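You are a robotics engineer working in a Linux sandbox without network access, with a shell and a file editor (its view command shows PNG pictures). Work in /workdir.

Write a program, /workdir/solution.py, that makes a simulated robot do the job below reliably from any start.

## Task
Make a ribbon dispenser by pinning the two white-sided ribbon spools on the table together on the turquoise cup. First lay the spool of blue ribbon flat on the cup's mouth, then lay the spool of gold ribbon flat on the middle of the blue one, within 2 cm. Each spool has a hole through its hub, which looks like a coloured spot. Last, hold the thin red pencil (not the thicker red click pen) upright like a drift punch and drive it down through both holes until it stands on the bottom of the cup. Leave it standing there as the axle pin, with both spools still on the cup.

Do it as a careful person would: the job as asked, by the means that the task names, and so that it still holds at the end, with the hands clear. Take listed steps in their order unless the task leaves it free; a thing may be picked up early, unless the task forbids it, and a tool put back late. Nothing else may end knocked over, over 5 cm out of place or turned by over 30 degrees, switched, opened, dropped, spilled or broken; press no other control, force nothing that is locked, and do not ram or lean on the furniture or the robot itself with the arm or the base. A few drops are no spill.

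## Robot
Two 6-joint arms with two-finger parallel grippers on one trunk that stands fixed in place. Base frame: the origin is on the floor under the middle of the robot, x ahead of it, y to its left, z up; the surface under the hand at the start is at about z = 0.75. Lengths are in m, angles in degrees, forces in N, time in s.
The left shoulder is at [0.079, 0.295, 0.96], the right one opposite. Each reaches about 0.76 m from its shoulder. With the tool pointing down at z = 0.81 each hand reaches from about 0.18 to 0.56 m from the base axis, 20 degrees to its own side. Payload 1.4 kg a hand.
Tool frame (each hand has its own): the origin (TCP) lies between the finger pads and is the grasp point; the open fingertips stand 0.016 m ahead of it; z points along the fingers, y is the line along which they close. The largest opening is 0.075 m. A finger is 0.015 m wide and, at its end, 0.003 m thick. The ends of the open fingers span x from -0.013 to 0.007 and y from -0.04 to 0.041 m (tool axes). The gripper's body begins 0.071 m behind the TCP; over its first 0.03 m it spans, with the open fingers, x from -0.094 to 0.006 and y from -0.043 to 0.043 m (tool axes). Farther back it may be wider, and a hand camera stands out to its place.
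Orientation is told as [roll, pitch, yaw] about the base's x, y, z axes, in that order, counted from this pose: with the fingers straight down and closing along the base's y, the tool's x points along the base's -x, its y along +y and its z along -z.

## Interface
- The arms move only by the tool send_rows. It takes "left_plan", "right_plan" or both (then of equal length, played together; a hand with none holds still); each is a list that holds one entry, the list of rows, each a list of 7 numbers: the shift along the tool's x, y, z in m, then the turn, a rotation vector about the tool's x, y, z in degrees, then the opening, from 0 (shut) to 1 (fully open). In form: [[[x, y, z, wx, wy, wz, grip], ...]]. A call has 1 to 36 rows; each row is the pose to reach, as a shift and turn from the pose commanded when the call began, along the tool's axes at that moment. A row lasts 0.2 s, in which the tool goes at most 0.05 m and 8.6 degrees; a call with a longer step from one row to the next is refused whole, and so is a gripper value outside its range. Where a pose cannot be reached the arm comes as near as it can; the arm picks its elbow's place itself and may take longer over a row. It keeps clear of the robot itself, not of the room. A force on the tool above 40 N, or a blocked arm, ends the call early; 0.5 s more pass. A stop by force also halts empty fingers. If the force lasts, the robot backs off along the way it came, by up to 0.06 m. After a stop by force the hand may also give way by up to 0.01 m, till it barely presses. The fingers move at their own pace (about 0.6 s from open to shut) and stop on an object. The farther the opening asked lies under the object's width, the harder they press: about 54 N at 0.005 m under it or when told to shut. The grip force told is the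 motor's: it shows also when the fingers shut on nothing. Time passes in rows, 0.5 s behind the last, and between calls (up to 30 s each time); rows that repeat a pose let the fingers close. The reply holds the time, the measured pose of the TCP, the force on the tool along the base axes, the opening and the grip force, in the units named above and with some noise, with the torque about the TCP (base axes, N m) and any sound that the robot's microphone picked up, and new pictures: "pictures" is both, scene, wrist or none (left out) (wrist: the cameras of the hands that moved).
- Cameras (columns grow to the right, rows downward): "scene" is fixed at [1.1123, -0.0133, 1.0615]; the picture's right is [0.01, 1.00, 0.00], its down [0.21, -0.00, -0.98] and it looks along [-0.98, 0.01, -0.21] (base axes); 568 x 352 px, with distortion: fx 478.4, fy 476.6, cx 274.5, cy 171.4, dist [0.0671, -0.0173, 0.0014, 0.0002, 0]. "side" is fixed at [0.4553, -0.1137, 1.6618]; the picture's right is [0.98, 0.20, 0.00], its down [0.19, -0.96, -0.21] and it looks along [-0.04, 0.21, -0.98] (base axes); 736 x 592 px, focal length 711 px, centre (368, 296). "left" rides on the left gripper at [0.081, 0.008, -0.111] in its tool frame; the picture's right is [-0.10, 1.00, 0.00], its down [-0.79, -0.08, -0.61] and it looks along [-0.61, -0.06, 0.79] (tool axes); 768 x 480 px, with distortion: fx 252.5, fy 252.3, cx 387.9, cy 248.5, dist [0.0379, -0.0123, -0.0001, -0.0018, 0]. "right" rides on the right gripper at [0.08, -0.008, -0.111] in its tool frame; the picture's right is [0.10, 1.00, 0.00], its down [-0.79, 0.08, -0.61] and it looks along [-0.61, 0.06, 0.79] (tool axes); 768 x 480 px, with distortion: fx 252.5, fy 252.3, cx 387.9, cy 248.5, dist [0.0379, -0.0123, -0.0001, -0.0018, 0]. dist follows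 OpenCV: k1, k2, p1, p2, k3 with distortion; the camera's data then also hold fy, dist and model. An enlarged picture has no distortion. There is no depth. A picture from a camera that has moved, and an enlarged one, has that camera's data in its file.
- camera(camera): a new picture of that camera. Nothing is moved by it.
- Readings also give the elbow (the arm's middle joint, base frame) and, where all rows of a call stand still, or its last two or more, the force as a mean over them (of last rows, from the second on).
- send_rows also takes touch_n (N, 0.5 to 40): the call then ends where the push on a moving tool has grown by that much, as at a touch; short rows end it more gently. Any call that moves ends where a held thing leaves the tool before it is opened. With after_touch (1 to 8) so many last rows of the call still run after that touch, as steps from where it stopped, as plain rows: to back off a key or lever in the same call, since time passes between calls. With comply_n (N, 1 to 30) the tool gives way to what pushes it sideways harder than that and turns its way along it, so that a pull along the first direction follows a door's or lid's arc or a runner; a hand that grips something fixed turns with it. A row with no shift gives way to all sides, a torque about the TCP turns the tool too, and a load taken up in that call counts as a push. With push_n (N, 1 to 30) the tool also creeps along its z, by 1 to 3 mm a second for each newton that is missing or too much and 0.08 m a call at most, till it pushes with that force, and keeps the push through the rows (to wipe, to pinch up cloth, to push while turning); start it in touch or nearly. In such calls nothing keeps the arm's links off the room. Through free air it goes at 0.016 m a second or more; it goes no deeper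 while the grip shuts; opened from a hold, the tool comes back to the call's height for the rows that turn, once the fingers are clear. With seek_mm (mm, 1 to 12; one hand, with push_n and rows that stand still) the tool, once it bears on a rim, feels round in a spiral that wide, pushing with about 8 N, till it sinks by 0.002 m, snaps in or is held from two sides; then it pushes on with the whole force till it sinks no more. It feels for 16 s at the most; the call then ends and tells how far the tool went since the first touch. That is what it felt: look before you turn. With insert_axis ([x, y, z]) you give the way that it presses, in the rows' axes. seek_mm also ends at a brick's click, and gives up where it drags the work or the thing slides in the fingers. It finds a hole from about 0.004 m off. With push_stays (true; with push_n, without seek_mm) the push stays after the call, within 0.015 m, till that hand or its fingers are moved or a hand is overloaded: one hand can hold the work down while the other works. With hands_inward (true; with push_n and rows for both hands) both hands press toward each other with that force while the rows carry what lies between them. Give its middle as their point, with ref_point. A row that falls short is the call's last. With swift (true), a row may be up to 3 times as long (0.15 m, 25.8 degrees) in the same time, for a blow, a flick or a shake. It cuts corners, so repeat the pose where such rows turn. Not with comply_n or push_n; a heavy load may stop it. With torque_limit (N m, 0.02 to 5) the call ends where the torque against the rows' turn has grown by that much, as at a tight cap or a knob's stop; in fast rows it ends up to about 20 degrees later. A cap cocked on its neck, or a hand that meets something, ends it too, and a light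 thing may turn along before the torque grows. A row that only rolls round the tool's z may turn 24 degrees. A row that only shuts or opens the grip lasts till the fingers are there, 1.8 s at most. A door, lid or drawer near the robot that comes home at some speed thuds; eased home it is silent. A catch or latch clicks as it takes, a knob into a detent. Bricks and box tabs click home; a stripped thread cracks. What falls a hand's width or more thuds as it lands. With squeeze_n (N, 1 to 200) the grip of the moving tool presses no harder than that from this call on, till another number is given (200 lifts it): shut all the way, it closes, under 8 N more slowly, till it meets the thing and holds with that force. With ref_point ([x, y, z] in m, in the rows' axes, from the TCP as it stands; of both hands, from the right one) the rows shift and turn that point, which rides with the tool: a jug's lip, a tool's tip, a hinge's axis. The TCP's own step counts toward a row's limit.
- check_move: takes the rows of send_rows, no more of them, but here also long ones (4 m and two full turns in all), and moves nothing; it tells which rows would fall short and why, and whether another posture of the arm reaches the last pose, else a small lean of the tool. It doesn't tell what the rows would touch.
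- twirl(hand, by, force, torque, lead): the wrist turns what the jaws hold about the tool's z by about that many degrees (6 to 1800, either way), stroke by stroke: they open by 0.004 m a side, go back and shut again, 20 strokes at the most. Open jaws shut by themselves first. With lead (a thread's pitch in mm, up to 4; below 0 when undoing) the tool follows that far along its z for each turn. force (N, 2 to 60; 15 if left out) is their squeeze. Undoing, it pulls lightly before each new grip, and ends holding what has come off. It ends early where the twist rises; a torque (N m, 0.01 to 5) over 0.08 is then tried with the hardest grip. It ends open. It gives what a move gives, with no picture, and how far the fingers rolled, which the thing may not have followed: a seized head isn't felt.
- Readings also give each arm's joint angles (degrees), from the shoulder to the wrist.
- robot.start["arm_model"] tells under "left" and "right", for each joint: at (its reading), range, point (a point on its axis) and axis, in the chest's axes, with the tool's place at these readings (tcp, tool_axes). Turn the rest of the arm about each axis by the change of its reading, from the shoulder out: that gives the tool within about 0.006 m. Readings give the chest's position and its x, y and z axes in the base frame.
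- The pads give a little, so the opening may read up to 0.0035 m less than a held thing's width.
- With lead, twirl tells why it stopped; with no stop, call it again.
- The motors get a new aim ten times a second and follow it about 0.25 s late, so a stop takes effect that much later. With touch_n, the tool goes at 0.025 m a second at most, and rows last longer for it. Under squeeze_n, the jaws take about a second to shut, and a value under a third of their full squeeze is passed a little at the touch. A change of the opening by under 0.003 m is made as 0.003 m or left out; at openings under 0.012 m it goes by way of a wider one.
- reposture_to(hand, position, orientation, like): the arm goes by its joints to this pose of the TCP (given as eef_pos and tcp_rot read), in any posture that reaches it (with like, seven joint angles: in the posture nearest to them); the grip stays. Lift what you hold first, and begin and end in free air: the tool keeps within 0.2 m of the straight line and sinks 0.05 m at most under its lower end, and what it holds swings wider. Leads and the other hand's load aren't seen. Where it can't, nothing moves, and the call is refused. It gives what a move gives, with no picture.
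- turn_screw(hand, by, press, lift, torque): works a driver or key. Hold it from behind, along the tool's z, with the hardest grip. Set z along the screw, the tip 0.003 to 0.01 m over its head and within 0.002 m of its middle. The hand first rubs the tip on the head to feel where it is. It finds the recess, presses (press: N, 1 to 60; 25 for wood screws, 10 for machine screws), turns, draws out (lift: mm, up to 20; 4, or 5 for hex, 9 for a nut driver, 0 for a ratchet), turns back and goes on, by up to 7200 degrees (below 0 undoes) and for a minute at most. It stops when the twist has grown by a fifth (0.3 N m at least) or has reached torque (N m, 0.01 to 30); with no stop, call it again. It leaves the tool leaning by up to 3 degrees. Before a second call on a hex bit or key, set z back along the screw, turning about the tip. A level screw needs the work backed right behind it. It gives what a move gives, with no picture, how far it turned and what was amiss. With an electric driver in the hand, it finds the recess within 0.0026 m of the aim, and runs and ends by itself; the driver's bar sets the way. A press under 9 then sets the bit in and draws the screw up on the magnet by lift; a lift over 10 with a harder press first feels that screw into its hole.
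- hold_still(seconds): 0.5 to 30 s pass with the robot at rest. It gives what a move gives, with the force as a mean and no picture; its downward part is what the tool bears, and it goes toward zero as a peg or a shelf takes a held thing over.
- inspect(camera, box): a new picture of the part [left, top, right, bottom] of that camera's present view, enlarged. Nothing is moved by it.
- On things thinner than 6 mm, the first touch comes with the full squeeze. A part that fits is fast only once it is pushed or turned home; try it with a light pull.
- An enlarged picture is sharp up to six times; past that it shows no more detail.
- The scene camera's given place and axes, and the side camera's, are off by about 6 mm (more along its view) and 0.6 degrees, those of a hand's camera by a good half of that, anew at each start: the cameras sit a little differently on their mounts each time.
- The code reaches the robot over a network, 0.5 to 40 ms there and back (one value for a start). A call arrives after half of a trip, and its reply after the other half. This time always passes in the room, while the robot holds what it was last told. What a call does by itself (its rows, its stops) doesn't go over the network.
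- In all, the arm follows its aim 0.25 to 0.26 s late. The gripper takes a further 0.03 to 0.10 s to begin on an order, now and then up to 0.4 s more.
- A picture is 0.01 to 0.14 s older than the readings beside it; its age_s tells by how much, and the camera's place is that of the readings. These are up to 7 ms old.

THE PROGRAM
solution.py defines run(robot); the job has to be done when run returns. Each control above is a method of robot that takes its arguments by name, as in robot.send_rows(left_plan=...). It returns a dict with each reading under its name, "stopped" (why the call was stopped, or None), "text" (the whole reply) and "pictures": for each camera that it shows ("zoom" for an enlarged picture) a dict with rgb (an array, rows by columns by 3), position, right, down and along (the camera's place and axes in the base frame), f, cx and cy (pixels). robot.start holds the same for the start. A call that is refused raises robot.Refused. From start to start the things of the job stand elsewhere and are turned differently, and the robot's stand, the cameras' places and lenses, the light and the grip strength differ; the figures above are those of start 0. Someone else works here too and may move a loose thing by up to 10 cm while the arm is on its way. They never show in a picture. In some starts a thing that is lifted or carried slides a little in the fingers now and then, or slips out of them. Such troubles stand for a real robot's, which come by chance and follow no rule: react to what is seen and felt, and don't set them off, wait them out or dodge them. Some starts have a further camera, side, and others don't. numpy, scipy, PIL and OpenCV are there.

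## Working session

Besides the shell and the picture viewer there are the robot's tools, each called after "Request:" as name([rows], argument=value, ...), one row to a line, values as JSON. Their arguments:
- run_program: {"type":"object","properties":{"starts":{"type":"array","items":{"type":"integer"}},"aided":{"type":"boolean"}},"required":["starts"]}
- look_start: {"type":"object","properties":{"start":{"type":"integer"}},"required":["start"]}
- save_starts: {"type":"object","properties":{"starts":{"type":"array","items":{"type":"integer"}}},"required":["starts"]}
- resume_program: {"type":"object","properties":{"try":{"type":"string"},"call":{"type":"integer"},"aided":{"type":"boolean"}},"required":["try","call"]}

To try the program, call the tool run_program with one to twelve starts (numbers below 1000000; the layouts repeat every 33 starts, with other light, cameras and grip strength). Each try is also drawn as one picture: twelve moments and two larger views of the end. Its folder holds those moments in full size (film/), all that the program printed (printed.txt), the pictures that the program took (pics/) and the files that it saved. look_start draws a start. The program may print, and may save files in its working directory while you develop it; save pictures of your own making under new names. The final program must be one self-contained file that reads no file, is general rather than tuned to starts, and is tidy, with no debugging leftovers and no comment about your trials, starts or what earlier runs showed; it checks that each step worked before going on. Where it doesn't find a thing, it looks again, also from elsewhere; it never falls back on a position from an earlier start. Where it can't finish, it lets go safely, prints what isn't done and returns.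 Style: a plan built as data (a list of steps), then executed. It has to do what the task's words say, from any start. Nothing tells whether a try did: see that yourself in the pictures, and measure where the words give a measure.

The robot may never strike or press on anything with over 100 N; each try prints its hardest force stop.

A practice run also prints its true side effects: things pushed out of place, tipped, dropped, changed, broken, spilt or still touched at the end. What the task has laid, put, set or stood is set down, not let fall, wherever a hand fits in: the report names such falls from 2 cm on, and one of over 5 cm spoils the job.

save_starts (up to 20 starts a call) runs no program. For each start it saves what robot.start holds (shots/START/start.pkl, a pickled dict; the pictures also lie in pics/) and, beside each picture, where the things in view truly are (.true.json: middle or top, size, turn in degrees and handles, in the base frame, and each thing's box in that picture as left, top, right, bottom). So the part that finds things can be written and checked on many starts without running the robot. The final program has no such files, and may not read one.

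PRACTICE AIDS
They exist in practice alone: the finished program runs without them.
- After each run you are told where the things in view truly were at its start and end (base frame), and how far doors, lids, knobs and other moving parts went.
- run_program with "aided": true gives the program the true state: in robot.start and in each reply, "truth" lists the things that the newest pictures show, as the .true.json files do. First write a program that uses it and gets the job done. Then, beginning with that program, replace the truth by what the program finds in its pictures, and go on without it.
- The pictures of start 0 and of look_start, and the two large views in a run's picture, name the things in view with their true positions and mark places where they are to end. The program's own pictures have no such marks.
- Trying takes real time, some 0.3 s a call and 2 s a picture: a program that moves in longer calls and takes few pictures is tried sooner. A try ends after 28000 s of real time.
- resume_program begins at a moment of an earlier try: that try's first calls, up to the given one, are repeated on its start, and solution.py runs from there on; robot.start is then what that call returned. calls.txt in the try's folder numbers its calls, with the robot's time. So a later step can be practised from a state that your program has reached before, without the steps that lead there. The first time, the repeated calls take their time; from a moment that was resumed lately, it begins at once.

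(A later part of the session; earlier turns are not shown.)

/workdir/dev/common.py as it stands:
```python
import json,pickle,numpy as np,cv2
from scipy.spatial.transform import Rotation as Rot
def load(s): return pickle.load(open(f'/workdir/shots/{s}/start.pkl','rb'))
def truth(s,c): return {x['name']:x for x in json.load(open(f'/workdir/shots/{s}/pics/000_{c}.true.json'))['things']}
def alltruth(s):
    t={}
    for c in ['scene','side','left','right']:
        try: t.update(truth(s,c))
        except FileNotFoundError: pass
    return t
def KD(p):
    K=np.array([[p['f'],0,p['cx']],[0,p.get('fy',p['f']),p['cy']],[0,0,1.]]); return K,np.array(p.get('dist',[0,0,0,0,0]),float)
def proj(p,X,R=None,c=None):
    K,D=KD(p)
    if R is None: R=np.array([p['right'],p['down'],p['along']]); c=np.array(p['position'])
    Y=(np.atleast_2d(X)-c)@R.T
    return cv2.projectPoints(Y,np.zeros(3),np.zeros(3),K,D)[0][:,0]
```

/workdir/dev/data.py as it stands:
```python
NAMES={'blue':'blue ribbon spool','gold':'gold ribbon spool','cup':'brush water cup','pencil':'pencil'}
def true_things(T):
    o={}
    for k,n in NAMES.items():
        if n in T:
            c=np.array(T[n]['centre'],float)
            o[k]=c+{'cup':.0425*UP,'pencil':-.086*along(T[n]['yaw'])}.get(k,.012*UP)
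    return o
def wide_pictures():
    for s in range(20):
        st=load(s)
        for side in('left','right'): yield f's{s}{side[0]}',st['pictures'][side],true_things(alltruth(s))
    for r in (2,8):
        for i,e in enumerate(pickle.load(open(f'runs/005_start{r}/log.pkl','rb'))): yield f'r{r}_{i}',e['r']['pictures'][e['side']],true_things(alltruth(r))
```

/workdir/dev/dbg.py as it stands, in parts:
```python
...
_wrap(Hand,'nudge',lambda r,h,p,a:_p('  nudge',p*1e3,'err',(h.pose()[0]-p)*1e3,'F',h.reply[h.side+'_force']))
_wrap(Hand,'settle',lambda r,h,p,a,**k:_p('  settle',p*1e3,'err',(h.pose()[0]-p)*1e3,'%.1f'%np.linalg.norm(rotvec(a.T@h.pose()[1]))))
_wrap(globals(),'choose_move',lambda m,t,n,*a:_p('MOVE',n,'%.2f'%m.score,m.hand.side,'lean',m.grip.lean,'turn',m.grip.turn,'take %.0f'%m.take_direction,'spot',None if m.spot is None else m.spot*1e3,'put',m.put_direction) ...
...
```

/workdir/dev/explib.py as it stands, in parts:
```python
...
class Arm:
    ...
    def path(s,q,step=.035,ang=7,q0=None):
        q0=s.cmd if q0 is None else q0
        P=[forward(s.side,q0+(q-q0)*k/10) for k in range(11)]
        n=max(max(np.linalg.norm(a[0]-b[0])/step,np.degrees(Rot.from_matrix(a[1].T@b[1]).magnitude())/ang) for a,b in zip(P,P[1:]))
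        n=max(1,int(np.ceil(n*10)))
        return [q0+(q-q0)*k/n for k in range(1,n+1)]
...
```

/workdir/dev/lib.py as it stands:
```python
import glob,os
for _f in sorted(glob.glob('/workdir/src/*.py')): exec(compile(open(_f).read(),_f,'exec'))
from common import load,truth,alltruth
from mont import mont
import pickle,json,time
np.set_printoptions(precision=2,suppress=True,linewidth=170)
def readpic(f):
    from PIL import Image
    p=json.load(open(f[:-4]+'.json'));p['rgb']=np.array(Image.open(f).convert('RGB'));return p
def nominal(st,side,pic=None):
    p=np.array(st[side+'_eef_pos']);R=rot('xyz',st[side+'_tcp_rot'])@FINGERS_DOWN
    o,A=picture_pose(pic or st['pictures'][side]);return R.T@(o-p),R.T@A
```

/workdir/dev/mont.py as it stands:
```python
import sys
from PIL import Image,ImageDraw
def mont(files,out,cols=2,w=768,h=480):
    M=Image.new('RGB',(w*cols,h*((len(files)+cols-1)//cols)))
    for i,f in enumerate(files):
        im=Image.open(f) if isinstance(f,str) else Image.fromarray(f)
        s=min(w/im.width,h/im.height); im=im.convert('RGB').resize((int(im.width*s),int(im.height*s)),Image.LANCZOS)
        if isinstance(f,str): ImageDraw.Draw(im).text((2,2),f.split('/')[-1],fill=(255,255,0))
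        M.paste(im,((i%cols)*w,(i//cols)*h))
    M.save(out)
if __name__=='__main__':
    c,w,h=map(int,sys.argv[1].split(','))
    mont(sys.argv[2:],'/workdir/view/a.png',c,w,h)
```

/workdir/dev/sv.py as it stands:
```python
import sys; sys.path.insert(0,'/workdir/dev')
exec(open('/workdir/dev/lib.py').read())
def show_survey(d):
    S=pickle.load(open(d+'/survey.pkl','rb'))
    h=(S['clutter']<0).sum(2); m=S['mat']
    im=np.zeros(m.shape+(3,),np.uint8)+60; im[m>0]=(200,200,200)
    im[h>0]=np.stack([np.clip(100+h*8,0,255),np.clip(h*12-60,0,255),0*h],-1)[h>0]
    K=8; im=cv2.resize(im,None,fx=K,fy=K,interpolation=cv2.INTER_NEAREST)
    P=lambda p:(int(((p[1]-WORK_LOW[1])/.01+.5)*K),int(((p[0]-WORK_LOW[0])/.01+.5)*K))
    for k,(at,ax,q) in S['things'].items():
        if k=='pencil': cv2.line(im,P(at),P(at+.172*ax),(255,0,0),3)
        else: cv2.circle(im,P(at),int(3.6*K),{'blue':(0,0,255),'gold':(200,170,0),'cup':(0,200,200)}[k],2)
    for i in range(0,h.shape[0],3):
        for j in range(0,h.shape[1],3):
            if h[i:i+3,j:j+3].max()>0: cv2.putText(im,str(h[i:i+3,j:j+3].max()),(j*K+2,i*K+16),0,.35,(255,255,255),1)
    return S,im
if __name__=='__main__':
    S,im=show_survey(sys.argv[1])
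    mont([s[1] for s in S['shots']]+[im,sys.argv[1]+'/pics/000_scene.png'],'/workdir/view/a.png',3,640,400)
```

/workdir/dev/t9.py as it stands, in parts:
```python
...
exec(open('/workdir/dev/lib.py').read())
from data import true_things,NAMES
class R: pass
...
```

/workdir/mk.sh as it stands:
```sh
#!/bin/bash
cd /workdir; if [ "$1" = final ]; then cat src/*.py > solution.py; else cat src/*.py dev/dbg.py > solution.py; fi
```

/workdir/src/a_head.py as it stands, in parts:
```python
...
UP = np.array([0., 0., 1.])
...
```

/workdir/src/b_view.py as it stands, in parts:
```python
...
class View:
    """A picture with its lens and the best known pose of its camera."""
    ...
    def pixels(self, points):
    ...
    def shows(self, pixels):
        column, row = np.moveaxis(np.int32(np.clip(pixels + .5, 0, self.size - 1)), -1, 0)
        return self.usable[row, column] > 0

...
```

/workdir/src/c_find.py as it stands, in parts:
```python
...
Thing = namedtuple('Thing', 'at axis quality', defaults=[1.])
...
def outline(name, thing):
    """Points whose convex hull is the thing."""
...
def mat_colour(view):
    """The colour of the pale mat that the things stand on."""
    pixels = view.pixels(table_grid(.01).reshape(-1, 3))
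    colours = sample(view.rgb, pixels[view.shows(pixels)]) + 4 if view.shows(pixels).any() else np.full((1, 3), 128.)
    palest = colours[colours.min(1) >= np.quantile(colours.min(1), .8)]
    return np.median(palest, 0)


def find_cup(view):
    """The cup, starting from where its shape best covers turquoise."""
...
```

```bash
cd /workdir; sed -i "s/_wrap(Hand,'settle',lambda r,h,p,a,\*\*k/_wrap(Hand,'settle',lambda r,h,p,a,*x,**k/" dev/dbg.py; cut -c1-230 runs/011_start1/trace.txt
```

```text
   3.1   travel left [ 330.  360. 1020.] err [-1.9 -0.7 -0.2]
   5.1   travel right [ 360. -270. 1020.] err [-0.8  1.  -1.8]
   5.1 look right {'blue': [326, 105, 778], 'pencil': [453, -42, 760]} unsure {'gold', 'cup'} off [ 0.  -0.1 -0.1  2.5 -0.3 -0.2] mq 0.91
   8.9   travel right [ 420.  -50. 1020.] err [0.4 2.8 0.1]
   8.9 look right {'blue': [326, 105, 778], 'pencil': [453, -42, 760], 'gold': [554, 144, 778]} unsure {'cup'} off [-0.  -0.4 -0.2  3.9 -0.1  1.7] mq 0.91
  11.6   travel right [ 500. -170. 1020.] err [ 1.6 -1.2 -0.8]
  11.6 look right {'blue': [326, 105, 778], 'pencil': [453, -42, 760], 'gold': [551, 152, 773]} unsure {'cup'} off [-0.  -0.6 -0.4  4.1  0.   3. ] mq 0.91
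  15.2   travel right [ 330. -360. 1020.] err [-0.5 -0.6  0.8]
  17.1   travel left [ 360.  270. 1020.] err [ 0.8 -2.5  0. ]
  17.1 look left {'blue': [313, 104, 781], 'pencil': [449, -36, 760], 'gold': [561, 143, 770]} unsure {'cup'} off [ 0.  -0.4 -0.2  1.9  0.2  2.8] mq 0.84
  20.8   travel left [ 420.   50. 1020.] err [-0.   0.9  2.4]
  20.8 look left {'blue': [313, 104, 781], 'pencil': [448, -40, 760], 'gold': [556, 146, 776], 'cup': [517, -40, 843]} unsure  off [ 0.1 -0.4 -0.3  2.4  0.1  1.9] mq 0.84
  23.8   travel left [ 500.  170. 1020.] err [ 1.6  2.2 -4.2]
  23.8 look left {'blue': [313, 104, 781], 'pencil': [445, -41, 760], 'gold': [553, 143, 779], 'cup': [515, -41, 844]} unsure  off [ 0.2 -0.3 -0.4  2.3  0.1  1.2] mq 0.84
  23.8 MOVE blue 1.85 right lean 32 turn 0 take 80 spot None put 30.0
  27.6   travel left [ 330.  360. 1020.] err [ 0.2 -0.1 -0.3]
  34.0   travel right [301.9  40.1 896.9] err [-0.5 -1.6  0.8]
  34.0 look right {'blue': [306, 104, 785], 'pencil': [445, -41, 760], 'gold': [551, 142, 781], 'cup': [515, -41, 844]} unsure  off [-0.4 -0.2 -0.2  3.8 -0.   2.3] mq 0.91
  36.7   settle [297.4  55.3 830.7] err [1.4 0.9 2.2] 0.5
  36.7 look right {'blue': [307, 106, 783], 'pencil': [445, -41, 760], 'gold': [552, 144, 781], 'cup': [515, -41, 844]} unsure  off [-0.5  0.1 -0.   3.4  0.1  2.6] mq 0.91
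  36.7 measure right blue [306.8 105.3 781.8] tilt [ 0.2 -0.2] q0.80
  39.7   settle [299.   61.5 777.7] err [-0.9  0.5 -0.1] 0.1
  39.7 measure right blue [306.3 105.5 781.9] tilt [ 0.2 -0.2] q0.82
  42.9   settle [305.5 101.1 777.8] err [-1.2  0.4  0.1] 0.2
  42.9 measure right blue [307.3 106.7 782.6] tilt [ 0.2 -0.3] q0.85
  45.1 closed blue 0.0688 28.9
  47.0   settle [306.5 102.3 813.6] err [-0.2 -0.6 -2.7] 0.4
  51.8   travel right [509.2 -42.5 898. ] err [-0.8  2.3 -2.2]
  51.8 look right {'pencil': [445, -41, 760], 'gold': [555, 141, 777], 'cup': [512, -45, 841]} unsure  off [-0.4  0.   0.1  3.3 -0.2  2.4] mq 0.91
  51.8 measure right blue HELD [514.3 -36.1 900.5] tilt [-0.3  0.2] q0.65 tool [-8.3 -0.4  0.7] gap 0.0688 cup [512.  -45.  841.1] tilt [0.2 0.2] q0.80
  55.3   settle [505.4 -48.3 869.5] err [-0.4  0.5 -0.2] 0.1
  55.3 measure right blue HELD [511.5 -44.4 873.2] tilt [ 0.1 -0. ] q0.61 tool [-8.3 -0.3  0.4] gap 0.0688 cup [511.8 -44.4 842.4] tilt [0.1 0.2] q0.85
  57.9   settle [505.4 -47.8 862.4] err [-0.8 -0.2 -0.3] 0.2
  57.9 measure right blue HELD [511.  -44.7 866. ] tilt [ 0.1 -0.1] q0.61 tool [-8.2 -0.3  0.5] gap 0.0688 cup [511.9 -44.4 841.8] tilt [0.3 0.1] q0.97
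  60.2 let go
  61.9   settle [483.8 -60.3 886.8] err [0.7 1.5 0.3] 0.2
  63.4   settle [466.5 -70.3 911.8] err [0.8 0.6 2.7] 0.4
  63.4 measure right blue [509.7 -46.2 865.8] tilt [-0.1  0.2] q0.79 cup [512.2 -45.4 841. ] tilt [0.2 0.2] q0.96
  63.4 MOVE gold 1.82 left lean 32 turn 0 take -20 spot None put -40.0
  67.4   travel right [ 330. -360. 1020.] err [-0.3  0.1  1.5]
  71.8   travel left [494.1 162.9 893.2] err [0.8 0.1 0.6]
  71.8 look left {'pencil': [444, -46, 760], 'gold': [554, 140, 781], 'cup': [512, -45, 841], 'blue': [510, -46, 866]} unsure  off [-0.1 -0.3 -0.3  2.4 -0.1  1. ] mq 0.84
  74.7   settle [507.2 156.7 826.6] err [0.1 0.7 1.4] 0.2
  74.7 look left {'pencil': [443, -50, 760], 'gold': [555, 138, 781], 'cup': [515, -48, 841], 'blue': [510, -46, 866]} unsure  off [ 0.1 -0.2 -0.2  2.  -0.4  0.7] mq 0.84
  74.7 measure left gold [553.8 139.4 781.2] tilt [ 0.1 -0. ] q0.85
  80.1   settle [511.9 154.6 777.2] err [-0.   0.7  0.4] 0.2
  80.1 measure left gold [554.2 139.4 782. ] tilt [ 0.2 -0. ] q0.85
  82.2   settle [550. 141. 778.] err [ 0.1  1.  -0.9] 0.2
  82.2 measure left gold [553.9 139.1 782.1] tilt [ 0.2 -0.1] q0.82
  84.6 closed gold 0.0656 28.3
  87.8   settle [549.7 140.6 813.1] err [ 0.5  0.5 -0.4] 0.2
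  92.5   travel left [507.1 -42.2 919.8] err [-2.7  1.5 -0.7]
  92.5 look left {'pencil': [445, -45, 760], 'cup': [515, -44, 844], 'blue': [510, -46, 866]} unsure  off [ 0.1 -0.1 -0.3  2.  -0.5  0.6] mq 0.84
  92.5 measure left gold HELD [510.3 -46.9 922.9] tilt [-0.  -0.1] q0.63 tool [-9.3 -0.7 -0. ] gap 0.0654 blue [512.8 -44.7 868.9] tilt [-0.   0.4] q0.79
  98.8   settle [507.2 -39.1 896. ] err [-1.5  1.6  0. ] 0.5
  98.8 measure left gold HELD [511.1 -43.2 901.1] tilt [ 0.4 -0.2] q0.64 tool [-9.3 -0.8 -0.3] gap 0.0654 blue [514.  -43.3 869.2] tilt [0.1 0.2] q0.80
 100.1   settle [508.5 -37.7 888. ] err [-0.3 -0.8 -0.4] 0.1
 100.1 measure left gold HELD [514.  -43.9 892.5] tilt [0. 0.] q0.64 tool [-9.2 -0.4  0. ] gap 0.0654 blue [514.1 -43.3 868.9] tilt [-0.   0.5] q0.83
 102.4 let go
 104.5   settle [489.5 -21.7 912.8] err [ 0.3 -0.4  2.5] 0.6
 106.0   settle [474.2  -8.8 937.8] err [ 1.5 -2.4  2.1] 0.5
 106.0 measure left gold [512.1 -41.9 893.2] tilt [0.  0.4] q0.82 blue [513.8 -43.1 869.4] tilt [-0.   0.5] q0.81
 106.0 MOVE pencil 0.89 right lean 30 turn 0 take 89 spot [410.  -0. 760.] put 60.0
 112.1   travel left [ 330.  360. 1020.] err [ 0.2 -1.1  2.9]
 116.4   travel right [ 443.5 -220.   902.6] err [ 1.2 -0.3 -1.9]
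 116.4 look right {'pencil': [445, -45, 760], 'gold': [506, -30, 881], 'blue': [506, -30, 857], 'cup': [506, -30, 833]} unsure  off [-0.7  0.   0.2  3.2 -0.2  2.4] mq 0.91
 116.4 pencil [440.1 -44.9 760.1] tilt [ -1.  -57.3] q1.00
 119.8   settle [ 438.1 -159.9  822.6] err [-1.   1.3 -0. ] 0.2
 119.8 pencil [440.  -37.9 760.1] tilt [ -0.8 -57.3] q1.00
 121.2   settle [ 438.4 -152.9  790.6] err [-1.  -0.1  0.9] 0.2
 121.2 pencil [439.3 -36.9 760.1] tilt [ -0.3 -57.3] q1.00
```

View /workdir/runs/011_start1/film.png

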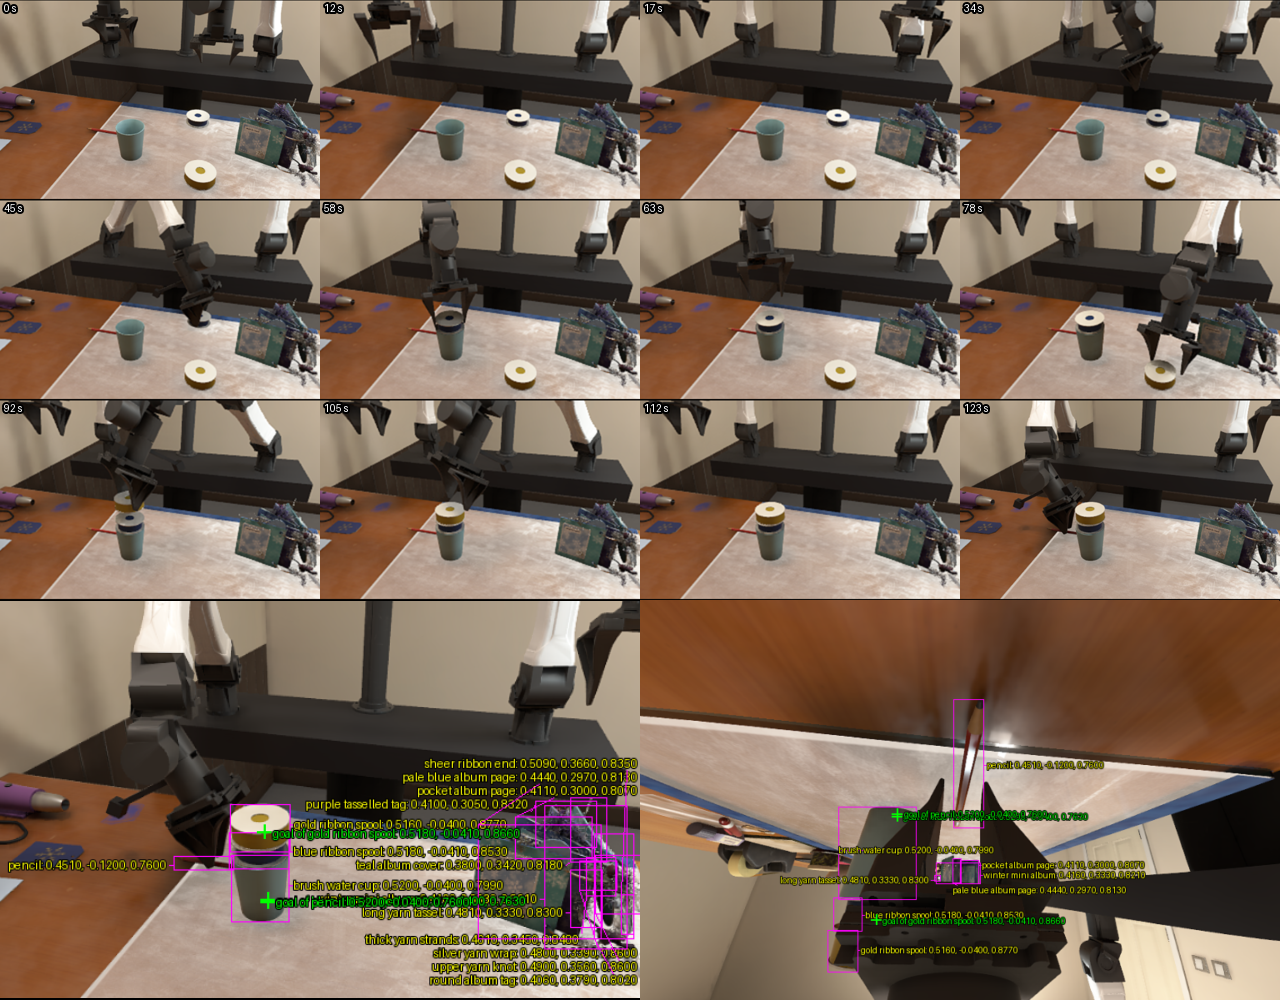

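```bash
cd /workdir; ./mk.sh; python dev/sv.py runs/011_start1
```

```text
(no output)
```

View /workdir/view/a.png

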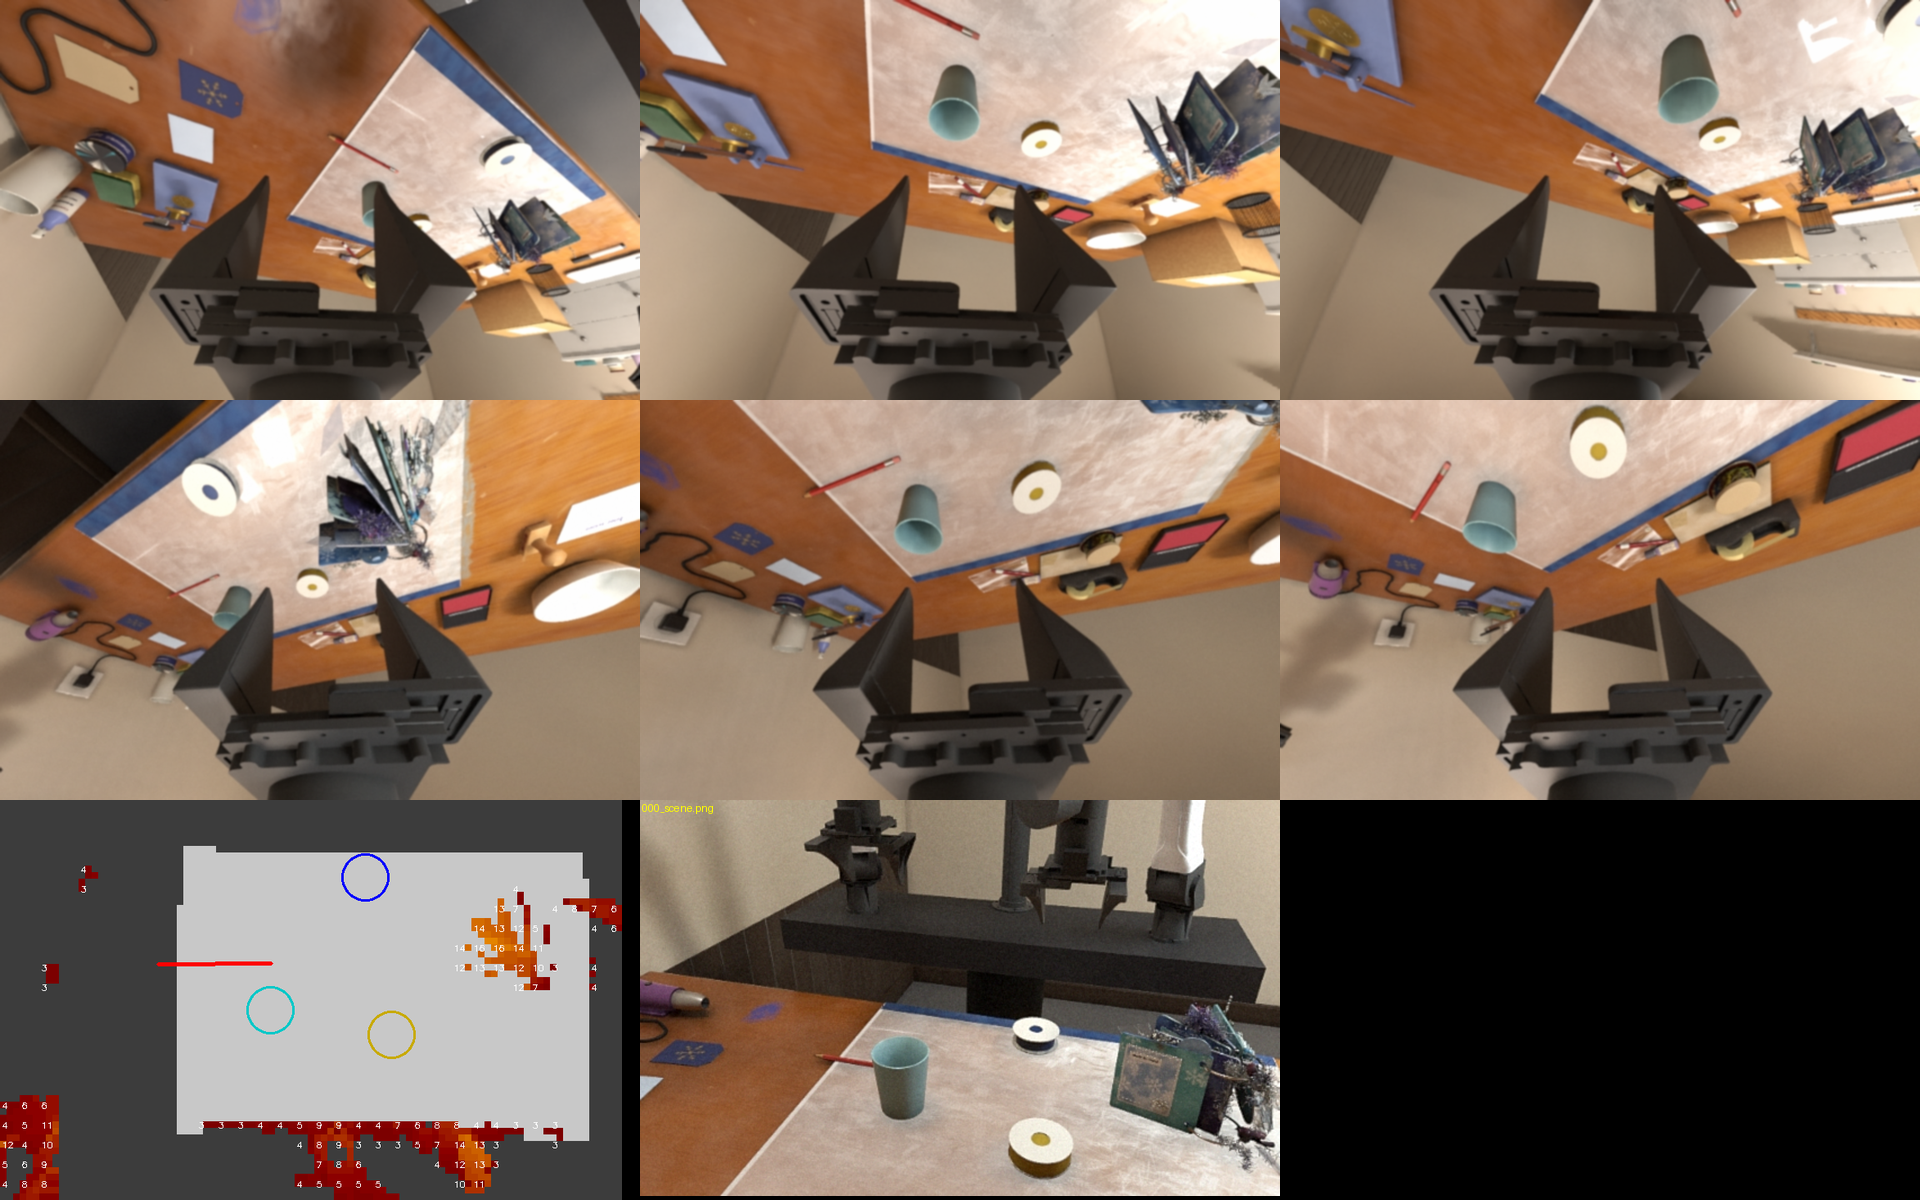

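Request:
run_program(starts=[1])

```text
start 1: the program ran to its end; ended at 1270 s after 649 calls; force stops 0; side effects: water cup tipped; water cup was pushed out of place; picture: runs/012_start1/film.png
truly, at the start (base frame, m): blue ribbon spool middle [0.317, 0.105, 0.768], turned 75.0 degrees; brush water cup middle [0.52, -0.04, 0.799], turned -58.0 degrees; gold ribbon spool middle [0.558, 0.143, 0.768], turned 7.0 degrees; pencil middle [0.451, -0.12, 0.76], turned -90.0 degrees; water cup top [0.52, -0.04, 0.76], turned -58.0 degrees; purple tasselled tag middle [0.41, 0.305, 0.832], turned -90.0 degrees; pocket album page middle [0.411, 0.3, 0.807], turned to 0.0 degrees (shut 0.0, open 120.0); blue album back cover middle [0.457, 0.268, 0.814], turned to 0.0 degrees (shut 0.0, open 120.0); winter mini album middle [0.416, 0.333, 0.821], turned -90.0 degrees; pale blue album page middle [0.444, 0.297, 0.813], turned to 0.0 degrees (shut 0.0, open 120.0); lilac vellum scrap middle [0.336, 0.293, 0.756], its own corners [[0.315, 0.313, 0.756], [0.329, 0.284, 0.756], [0.355, 0.267, 0.756], [0.344, 0.307, 0.756]], 100% lying open; teal album cover middle [0.38, 0.342, 0.818], turned to -0.0 degrees (shut 0.0, open 150.0); thick yarn strands middle [0.461, 0.345, 0.848], turned to -0.0 degrees (shut 0.0, open 170.0); silver yarn wrap middle [0.48, 0.339, 0.86], turned to 0.0 degrees (shut 0.0, open 170.0); long yarn tassel middle [0.481, 0.333, 0.83], turned to -0.0 degrees (shut 0.0, open 190.0); upper yarn knot middle [0.49, 0.356, 0.86], turned to 0.0 degrees (shut 0.0, open 190.0)
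truly, at the end (base frame, m): blue ribbon spool middle [0.536, -0.027, 0.768], turned 25.0 degrees; brush water cup middle [0.466, -0.085, 0.787], turned -45.0 degrees; gold ribbon spool middle [0.558, 0.143, 0.768], turned 7.0 degrees; pencil middle [0.43, -0.123, 0.76], turned -71.0 degrees; water cup top [0.438, -0.113, 0.784], turned -45.0 degrees; teal album cover middle [0.38, 0.342, 0.818], turned to -0.0 degrees (shut 0.0, open 150.0); thick yarn strands middle [0.461, 0.345, 0.848], turned to -0.0 degrees (shut 0.0, open 170.0); purple tasselled tag middle [0.41, 0.305, 0.832], turned -90.0 degrees; winter mini album middle [0.416, 0.333, 0.821], turned -90.0 degrees; silver yarn wrap middle [0.48, 0.339, 0.86], turned to 0.0 degrees (shut 0.0, open 170.0); upper yarn knot middle [0.49, 0.356, 0.86], turned to 0.0 degrees (shut 0.0, open 190.0); round album tag middle [0.406, 0.379, 0.802], turned to 0.0 degrees (shut 0.0, open 150.0); pocket album page middle [0.411, 0.3, 0.807], turned to 0.0 degrees (shut 0.0, open 120.0); pale blue album page middle [0.444, 0.297, 0.813], turned to 0.0 degrees (shut 0.0, open 120.0); long yarn tassel middle [0.481, 0.333, 0.83], turned to -0.0 degrees (shut 0.0, open 190.0); blue album back cover middle [0.457, 0.268, 0.814], turned to 0.0 degrees (shut 0.0, open 120.0)
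truly, parts that move: pocket album page turns from 0 (shut) to 120 (open) degrees: 0 at the start, 0 to 0 on the way, 0 at the end; blue album back cover turns from 0 (shut) to 120 (open) degrees: 0 at the start, 0 to 0 on the way, 0 at the end; pale blue album page turns from 0 (shut) to 120 (open) degrees: 0 at the start, 0 to 0 on the way, 0 at the end; teal album cover turns from 0 (shut) to 150 (open) degrees: -0 at the start, -0 to -0 on the way, -0 at the end; thick yarn strands turns from 0 (shut) to 170 (open) degrees: -0 at the start, -0 to -0 on the way, -0 at the end; silver yarn wrap turns from 0 (shut) to 170 (open) degrees: 0 at the start, 0 to 0 on the way, 0 at the end; long yarn tassel turns from 0 (shut) to 190 (open) degrees: -0 at the start, -0 to -0 on the way, -0 at the end; upper yarn knot turns from 0 (shut) to 190 (open) degrees: 0 at the start, 0 to 0 on the way, 0 at the end
no room to bring the blue spool over the cup
cannot find all that is needed to lay the blue spool on the cup
cannot find all that is needed to lay the blue spool on the cup
cannot find all that is needed to lay the blue spool on the cup
cannot find all that is needed to lay the blue spool on the cup
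cannot find all that is needed to lay the blue spool on the cup
cannot find all that is needed to lay the blue spool on the cup
cannot find all that is needed to lay the blue spool on the cup
cannot find all that is needed to lay the blue spool on the cup
cannot find all that is needed to lay the blue spool on the cup
cannot find all that is needed to lay the blue spool on the cup
cannot find all that is needed to lay the blue spool on the cup
cannot find all that is needed to lay the blue spool on the cup
cannot find all that is needed to lay the blue spool on the cup
cannot find all that is needed to lay the blue spool on the cup
cannot find all that is needed to lay the blue spool on the cup
cannot find all that is needed to lay the blue spool on the cup
cannot find all that is needed to lay the blue spool on the cup
cannot find all that is needed to lay the blue spool on the cup
cannot find all that is needed to lay the blue spool on the cup
Not done: lay the blue spool on the cup
Not done: lay the gold spool on the blue one
Not done: drive the pencil down through both hubs
```

```bash
cd /workdir; cut -c1-230 runs/012_start1/trace.txt | head -44; head -40 runs/012_start1/calls.txt | cut -c1-200
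```

```text
   3.1   travel left [ 330.  360. 1020.] err [-1.7 -0.9 -0.1]
   5.3   travel right [ 360. -270. 1020.] err [-0.8  0.9 -1.7]
   5.3 look right {'blue': [327, 104, 778], 'pencil': [454, -43, 760]} unsure {'gold', 'cup'} off [ 0.  -0.  -0.   2.4 -0.3 -0.1] mq 0.91
   8.9   travel right [ 420.  -50. 1020.] err [0.  2.4 0.5]
   8.9 look right {'blue': [327, 104, 778], 'pencil': [454, -43, 760], 'gold': [557, 144, 777]} unsure {'cup'} off [-0.  -0.4 -0.2  3.8 -0.3  1.6] mq 0.91
  11.8   travel right [ 500. -170. 1020.] err [ 1.  -0.6  0.1]
  11.8 look right {'blue': [327, 104, 778], 'pencil': [454, -43, 760], 'gold': [552, 153, 774]} unsure {'cup'} off [-0.  -0.6 -0.4  3.9 -0.1  2.6] mq 0.91
  15.8   travel right [ 330. -360. 1020.] err [-1.8 -0.7 -0.5]
  17.6   travel left [ 360.  270. 1020.] err [ 1.3 -2.2  0.1]
  17.6 look left {'blue': [318, 102, 781], 'pencil': [456, -40, 760], 'gold': [569, 141, 768], 'cup': [528, -40, 842]} unsure  off [ 0.  -0.4 -0.2  1.5  0.2  3.3] mq 0.83
  20.7   travel left [ 420.   50. 1020.] err [-1.7  0.9  1.8]
  20.7 look left {'blue': [318, 102, 781], 'pencil': [449, -42, 760], 'gold': [557, 143, 778], 'cup': [519, -42, 844]} unsure  off [ 0.2 -0.3 -0.3  1.9 -0.1  1.5] mq 0.83
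  23.5   travel left [ 500.  170. 1020.] err [ 2.5  1.9 -4.7]
  23.5 look left {'blue': [318, 102, 781], 'pencil': [446, -41, 760], 'gold': [555, 143, 779], 'cup': [516, -41, 844]} unsure  off [ 0.3 -0.2 -0.4  2.2 -0.   1.3] mq 0.83
  23.5 MOVE blue 1.84 right lean 32 turn 0 take 80 spot None put 30.0
  27.5   travel left [ 330.  360. 1020.] err [ 1.4 -0.1  1.6]
  33.9   travel right [306.4  38.2 897.1] err [-0.5 -2.3 -1.1]
  33.9 look right {'blue': [318, 102, 781], 'pencil': [446, -41, 760], 'gold': [552, 140, 783], 'cup': [516, -41, 844]} unsure  off [-0.5 -0.4 -0.4  4.3 -0.2  1.9] mq 0.91
  37.0   settle [309.   52.9 827.1] err [-0.5  0.2  0.4] 0.3
  37.0 look right {'blue': [308, 105, 784], 'pencil': [446, -41, 760], 'gold': [554, 144, 781], 'cup': [516, -41, 844]} unsure  off [-0.7 -0.  -0.1  3.5  0.1  2.5] mq 0.91
  37.0 measure right blue [307.9 104.9 782. ] tilt [ 0.2 -0.3] q0.80
  40.0   settle [300.2  61.1 778. ] err [ 0.3  0.1 -0.5] 0.3
  40.0 measure right blue [307.2 105.3 782.4] tilt [ 0.2 -0.3] q0.82
  44.3   settle [306.5 100.9 778.4] err [0.5 0.9 1. ] 0.2
  44.3 measure right blue [307.5 105.4 783.4] tilt [ 0.1 -0.3] q0.86
  46.6 closed blue 0.069 29.5
  48.7   settle [306.8 101.  814.3] err [-0.9 -0.3 -2. ] 0.3
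  53.4   travel right [513.  -42.9 898.7] err [-0.8 -0.  -0.6]
  53.4 look right {'pencil': [446, -41, 760], 'gold': [555, 140, 778], 'cup': [392, 382, 839]} unsure  off [-0.6  0.1  0.1  3.3 -0.1  2.5] mq 0.91
  56.3   travel right [526.8 -32.  811. ] err [32.5 24.5 46.2]
  56.3 measure right blue HELD [564.9  -4.3 861.9] tilt [-9.  -6.2] q0.42 tool [-7.9 -0.1  0.9] gap 0.0688
  65.8   settle [523.7 -33.5 781.6] err [-2.2 -1.3 -3. ] 0.5
  67.3   nudge [523.7 -33.5 776.6] err [-0.3  0.1  0.8] F [-5.1, -3.3, 2.1]
  68.6   nudge [523.7 -33.5 774.6] err [ 0.7 -0.2  2.4] F [-1.5, -0.4, 2.4]
  70.5 let go
  73.0   settle [497.7 -48.5 816.6] err [-2.  -1.7 -2.5] 0.6
  76.6   travel right [ 360. -270. 1020.] err [-1.3  0.3 -1.1]
  76.6 look right {'pencil': [389, -55, 760], 'gold': [564, 154, 754], 'cup': [392, 382, 839], 'blue': [531, -30, 780]} unsure {'blue', 'cup'} off [-0.6  0.1  0.1  3.3 -0.1  2.5] mq 0.91
  80.3   travel right [ 420.  -50. 1020.] err [-0.2  1.4 -2.7]
  80.3 look right {'pencil': [389, -55, 760], 'gold': [556, 139, 774], 'cup': [392, 382, 839], 'blue': [529, -35, 778]} unsure {'cup'} off [-0.6  0.   0.   3.5 -0.1  2.5] mq 0.91
  83.1   travel right [ 500. -170. 1020.] err [ 0.5 -1.9 -3.2]
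  83.1 look right {'pencil': [389, -55, 760], 'gold': [555, 145, 770], 'cup': [392, 382, 839], 'blue': [528, -35, 779]} unsure {'cup'} off [-0.6 -0.  -0.1  3.5 -0.1  2.5] mq 0.91
  86.8   travel right [ 330. -360. 1020.] err [-0.8 -0.4  1.3]
  88.8   travel left [ 360.  270. 1020.] err [-0.6  0.7 -2.6]
1 3.1 s send_rows
2 5.3 s send_rows
3 5.3 s camera
4 8.9 s send_rows
5 8.9 s camera
6 11.8 s send_rows
7 11.8 s camera
8 15.8 s send_rows
9 17.6 s send_rows
10 17.6 s camera
11 20.7 s send_rows
12 20.8 s camera
13 23.5 s send_rows
14 23.5 s camera
15 27.5 s send_rows
16 33.9 s send_rows
17 33.9 s camera
18 37.0 s send_rows
19 37.0 s camera
20 37.6 s inspect
21 40.0 s send_rows
22 40.1 s inspect
23 42.1 s send_rows
24 43.2 s send_rows
25 44.3 s send_rows
26 44.3 s inspect
27 46.6 s send_rows
28 48.7 s send_rows
29 53.4 s send_rows
30 53.4 s camera
31 56.3 s send_rows
32 56.3 s inspect
33 60.9 s send_rows
34 62.2 s send_rows
35 63.4 s send_rows
36 64.7 s send_rows
37 65.8 s send_rows
38 67.3 s send_rows
39 68.6 s send_rows
40 70.5 s send_rows
```

```bash
cd /workdir; ls runs/012_start1/pics | grep png | head -20 | tr '\n' ' '; python dev/mont.py 2,768,480 $(ls runs/012_start1/pics/*.png | sed -n '11,16p')
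```

```text
000_left.png 000_right.png 000_scene.png 000_side.png 004_right.png 006_right.png 009_right.png 013_left.png 015_left.png 018_left.png 022_right.png 024_right.png 025_zoom.png 028_zoom.png 032_zoom.png 038_right.png 040_zoom.png 054_right.png 057_right.png 059_right.png 
```

View /workdir/view/a.png

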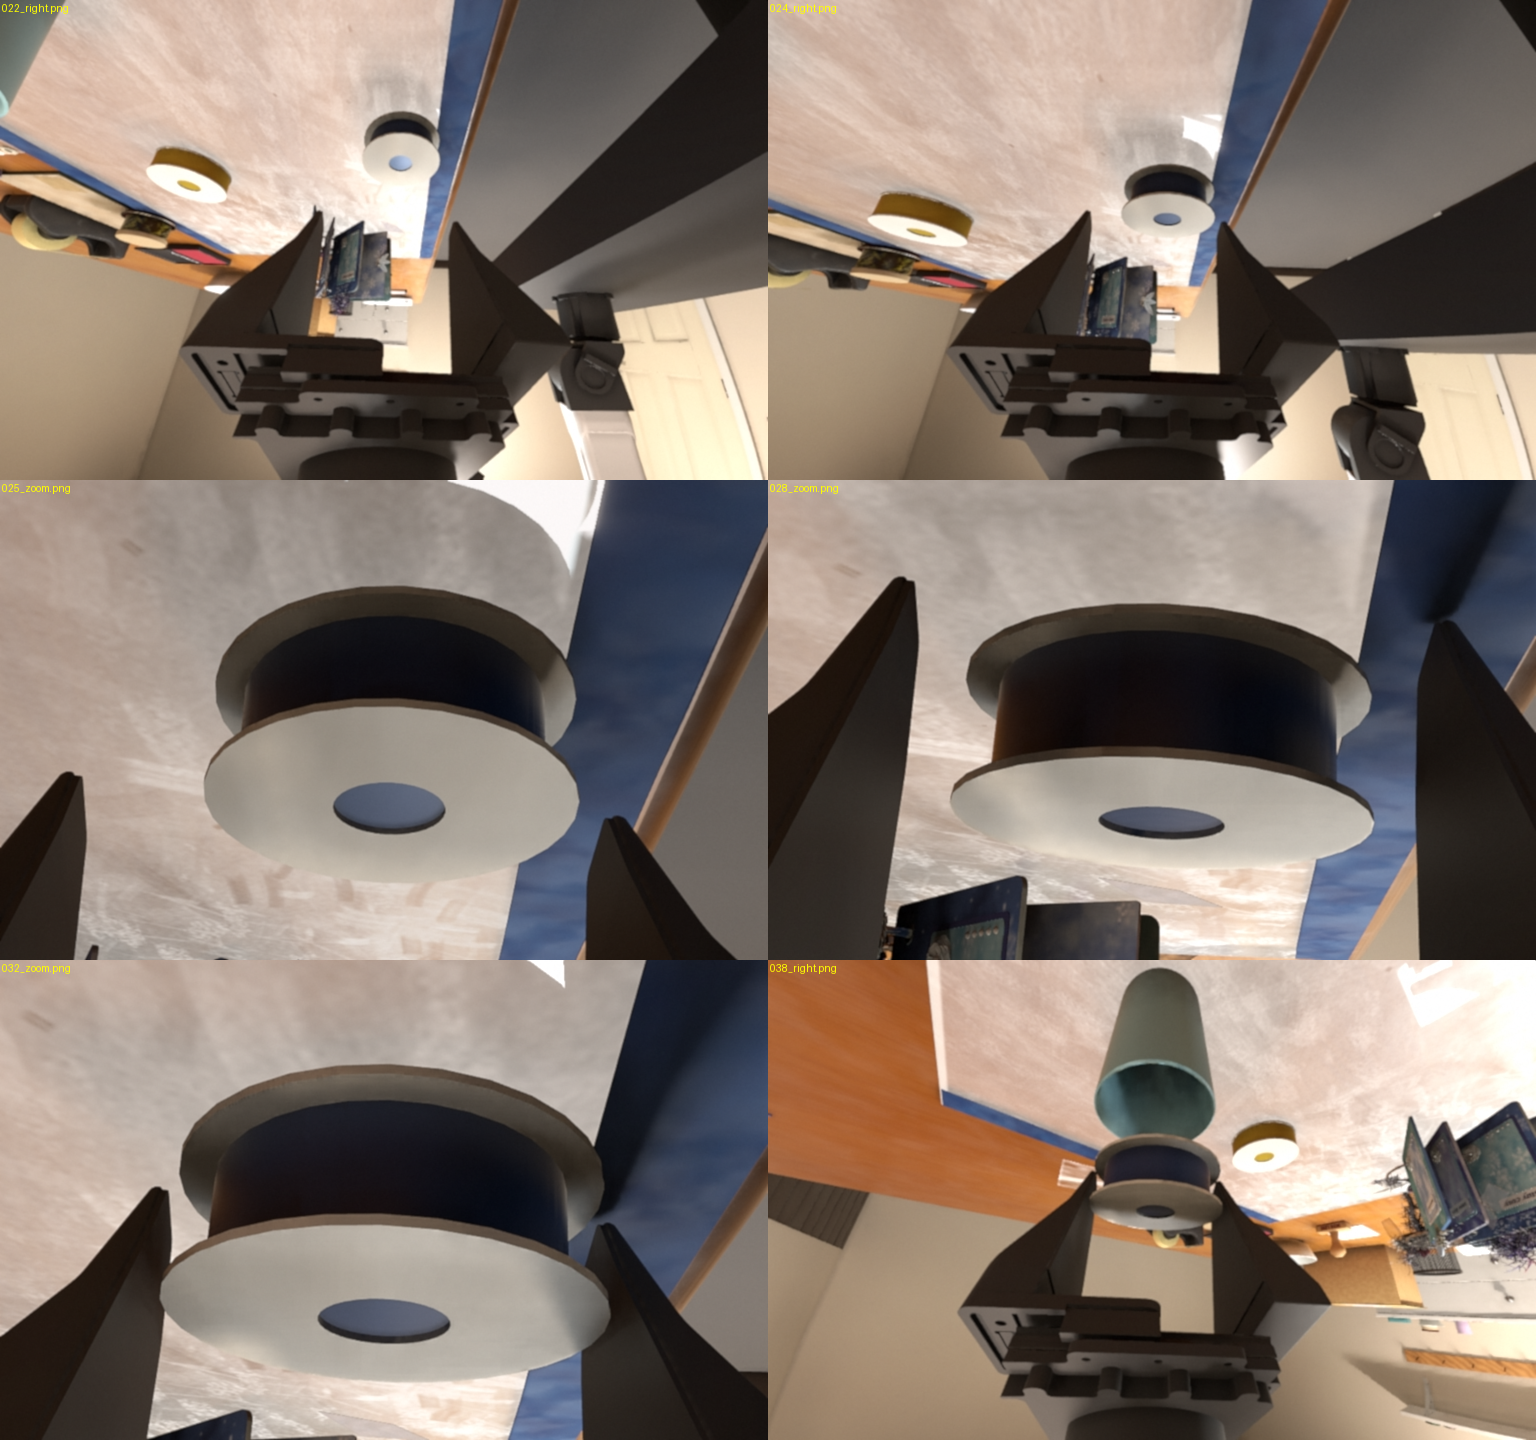

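```bash
cd /workdir; cat > dev/t10.py <<'E'
import sys; sys.path.insert(0,'/workdir/dev')
exec(open('/workdir/dev/lib.py').read())
from data import *
def more():
    yield from wide_pictures()
    for r,s,last in (('010_start0',0,99),('011_start1',1,40),('012_start1',1,39)):
        for f in sorted(glob.glob(f'runs/{r}/pics/*.png')):
            b=os.path.basename(f)
            if b[4:-4] in('left','right') and 0<int(b[:3])<last: yield r[:3]+'_'+b[:5],readpic(f),true_things(alltruth(s))
if __name__=='__main__':
  ok=miss=0;t0=time.time();n=0;qs=[]
  for name,p,T in more():
    v=View(p); f=find_cup(v); n+=1
    if 'cup' not in T: continue
    px=v.pixels(outline('cup',Thing(T['cup'],UP))); vis=v.shows(px).mean()
    if f:
        e=(f['cup'].at-T['cup'])*1e3
        if np.linalg.norm(e)<55: ok+=1; qs.append(f['cup'].quality)
        else: print(name,'FALSE',f['cup'].at,'q%.2f'%f['cup'].quality,'vis %.2f'%vis)
    elif vis>.8: miss+=1; print(name,'miss vis %.2f'%vis,px.mean(0).round(),mat_colour(v))
  print(ok,miss,(time.time()-t0)/n,np.sort(qs))
E
python dev/t10.py
```

```text
Traceback (most recent call last):
  File "/workdir/dev/t10.py", line 12, in <module>
    for name,p,T in more():
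                    ~~~~^^
  File "/workdir/dev/t10.py", line 5, in more
    yield from wide_pictures()
  File "/workdir/dev/data.py", line 11, in wide_pictures
    st=load(s)
       ^^^^
NameError: name 'load' is not defined. Did you mean: 'float'?
```

```bash
cd /workdir; sed -i "s/^from data import \*/exec(open('\/workdir\/dev\/data.py').read())/" dev/t10.py; sed -i "s/^from data import true_things,NAMES/exec(open('\/workdir\/dev\/data.py').read())/" dev/t9.py; python dev/t10.py
```

```text
s0r miss vis 1.00 [452. 279.] [194.39 193.75 193.37]
s1l miss vis 1.00 [291. 306.] [222.48 199.31 184.51]
s1r miss vis 1.00 [440. 285.] [253.62 238.17 227.43]
s2l miss vis 1.00 [302. 272.] [196.95 176.13 161.73]
s2r miss vis 1.00 [480. 271.] [222.62 209.85 198.52]
s3l miss vis 1.00 [294. 259.] [173.24 167.42 164.85]
s4l miss vis 1.00 [318. 280.] [202.09 192.7  178.16]
s4r miss vis 1.00 [447. 274.] [258.04 244.13 235.75]
s5l miss vis 1.00 [308. 268.] [164.39 157.48 147.54]
s5r miss vis 1.00 [432. 271.] [203.89 199.51 194.08]
s6r miss vis 1.00 [449. 248.] [223.06 214.9  206.42]
s7l miss vis 1.00 [316. 275.] [169.65 166.21 161.73]
s7r miss vis 1.00 [500. 263.] [186.72 199.63 201.53]
s9r miss vis 1.00 [442. 260.] [184.64 176.65 173.12]
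s10l miss vis 1.00 [311. 293.] [188.54 180.82 174.76]
s10r miss vis 1.00 [421. 308.] [182.09 175.46 169.27]
s11l miss vis 1.00 [288. 343.] [187.52 163.87 143.92]
s12l miss vis 1.00 [248. 313.] [188.08 174.52 167.38]
s14l miss vis 1.00 [271. 306.] [207.67 196.51 187.39]
s15l miss vis 1.00 [299. 288.] [156.48 156.25 152.41]
s15r miss vis 1.00 [443. 284.] [175.51 169.08 163.32]
s16r miss vis 1.00 [443. 293.] [190.06 181.85 172.91]
s17r miss vis 1.00 [450. 260.] [192.29 179.67 170.85]
s18l miss vis 1.00 [283. 272.] [170.5  168.79 166.44]
s19r miss vis 1.00 [455. 312.] [186.61 172.88 157.87]
r8_13 miss vis 1.00 [366. 114.] [219.59 216.03 207.15]
011_004_r miss vis 1.00 [463. 241.] [248.64 232.06 224.77]
011_006_r miss vis 1.00 [370. 115.] [258.38 247.55 236.09]
011_013_l miss vis 1.00 [282. 254.] [238.57 217.79 202.02]
012_004_r miss vis 1.00 [462. 241.] [248.14 231.85 223.98]
012_006_r miss vis 1.00 [369. 114.] [258.39 247.65 236.35]
012_009_r miss vis 1.00 [493.  83.] [258.14 245.97 234.5 ]
012_038_r miss vis 0.89 [377.  96.] [258.75 254.53 241.47]
74 33 0.14573071897029877 [0.58 0.63 0.64 0.66 0.67 0.68 0.69 0.7  0.72 0.72 0.72 0.72 0.73 0.73 0.73 0.74 0.74 0.74 0.74 0.75 0.75 0.76 0.76 0.76 0.76 0.77 0.77 0.77 0.77 0.77 0.77 0.77 0.77
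 0.77 0.77 0.77 0.78 0.78 0.78 0.78 0.78 0.78 0.78 0.79 0.79 0.79 0.79 0.79 0.79 0.79 0.79 0.79 0.8  0.8  0.8  0.8  0.8  0.8  0.8  0.8  0.8  0.8  0.8  0.8  0.8  0.81
 0.81 0.81 0.81 0.82 0.83 0.83 0.84 0.85]
```

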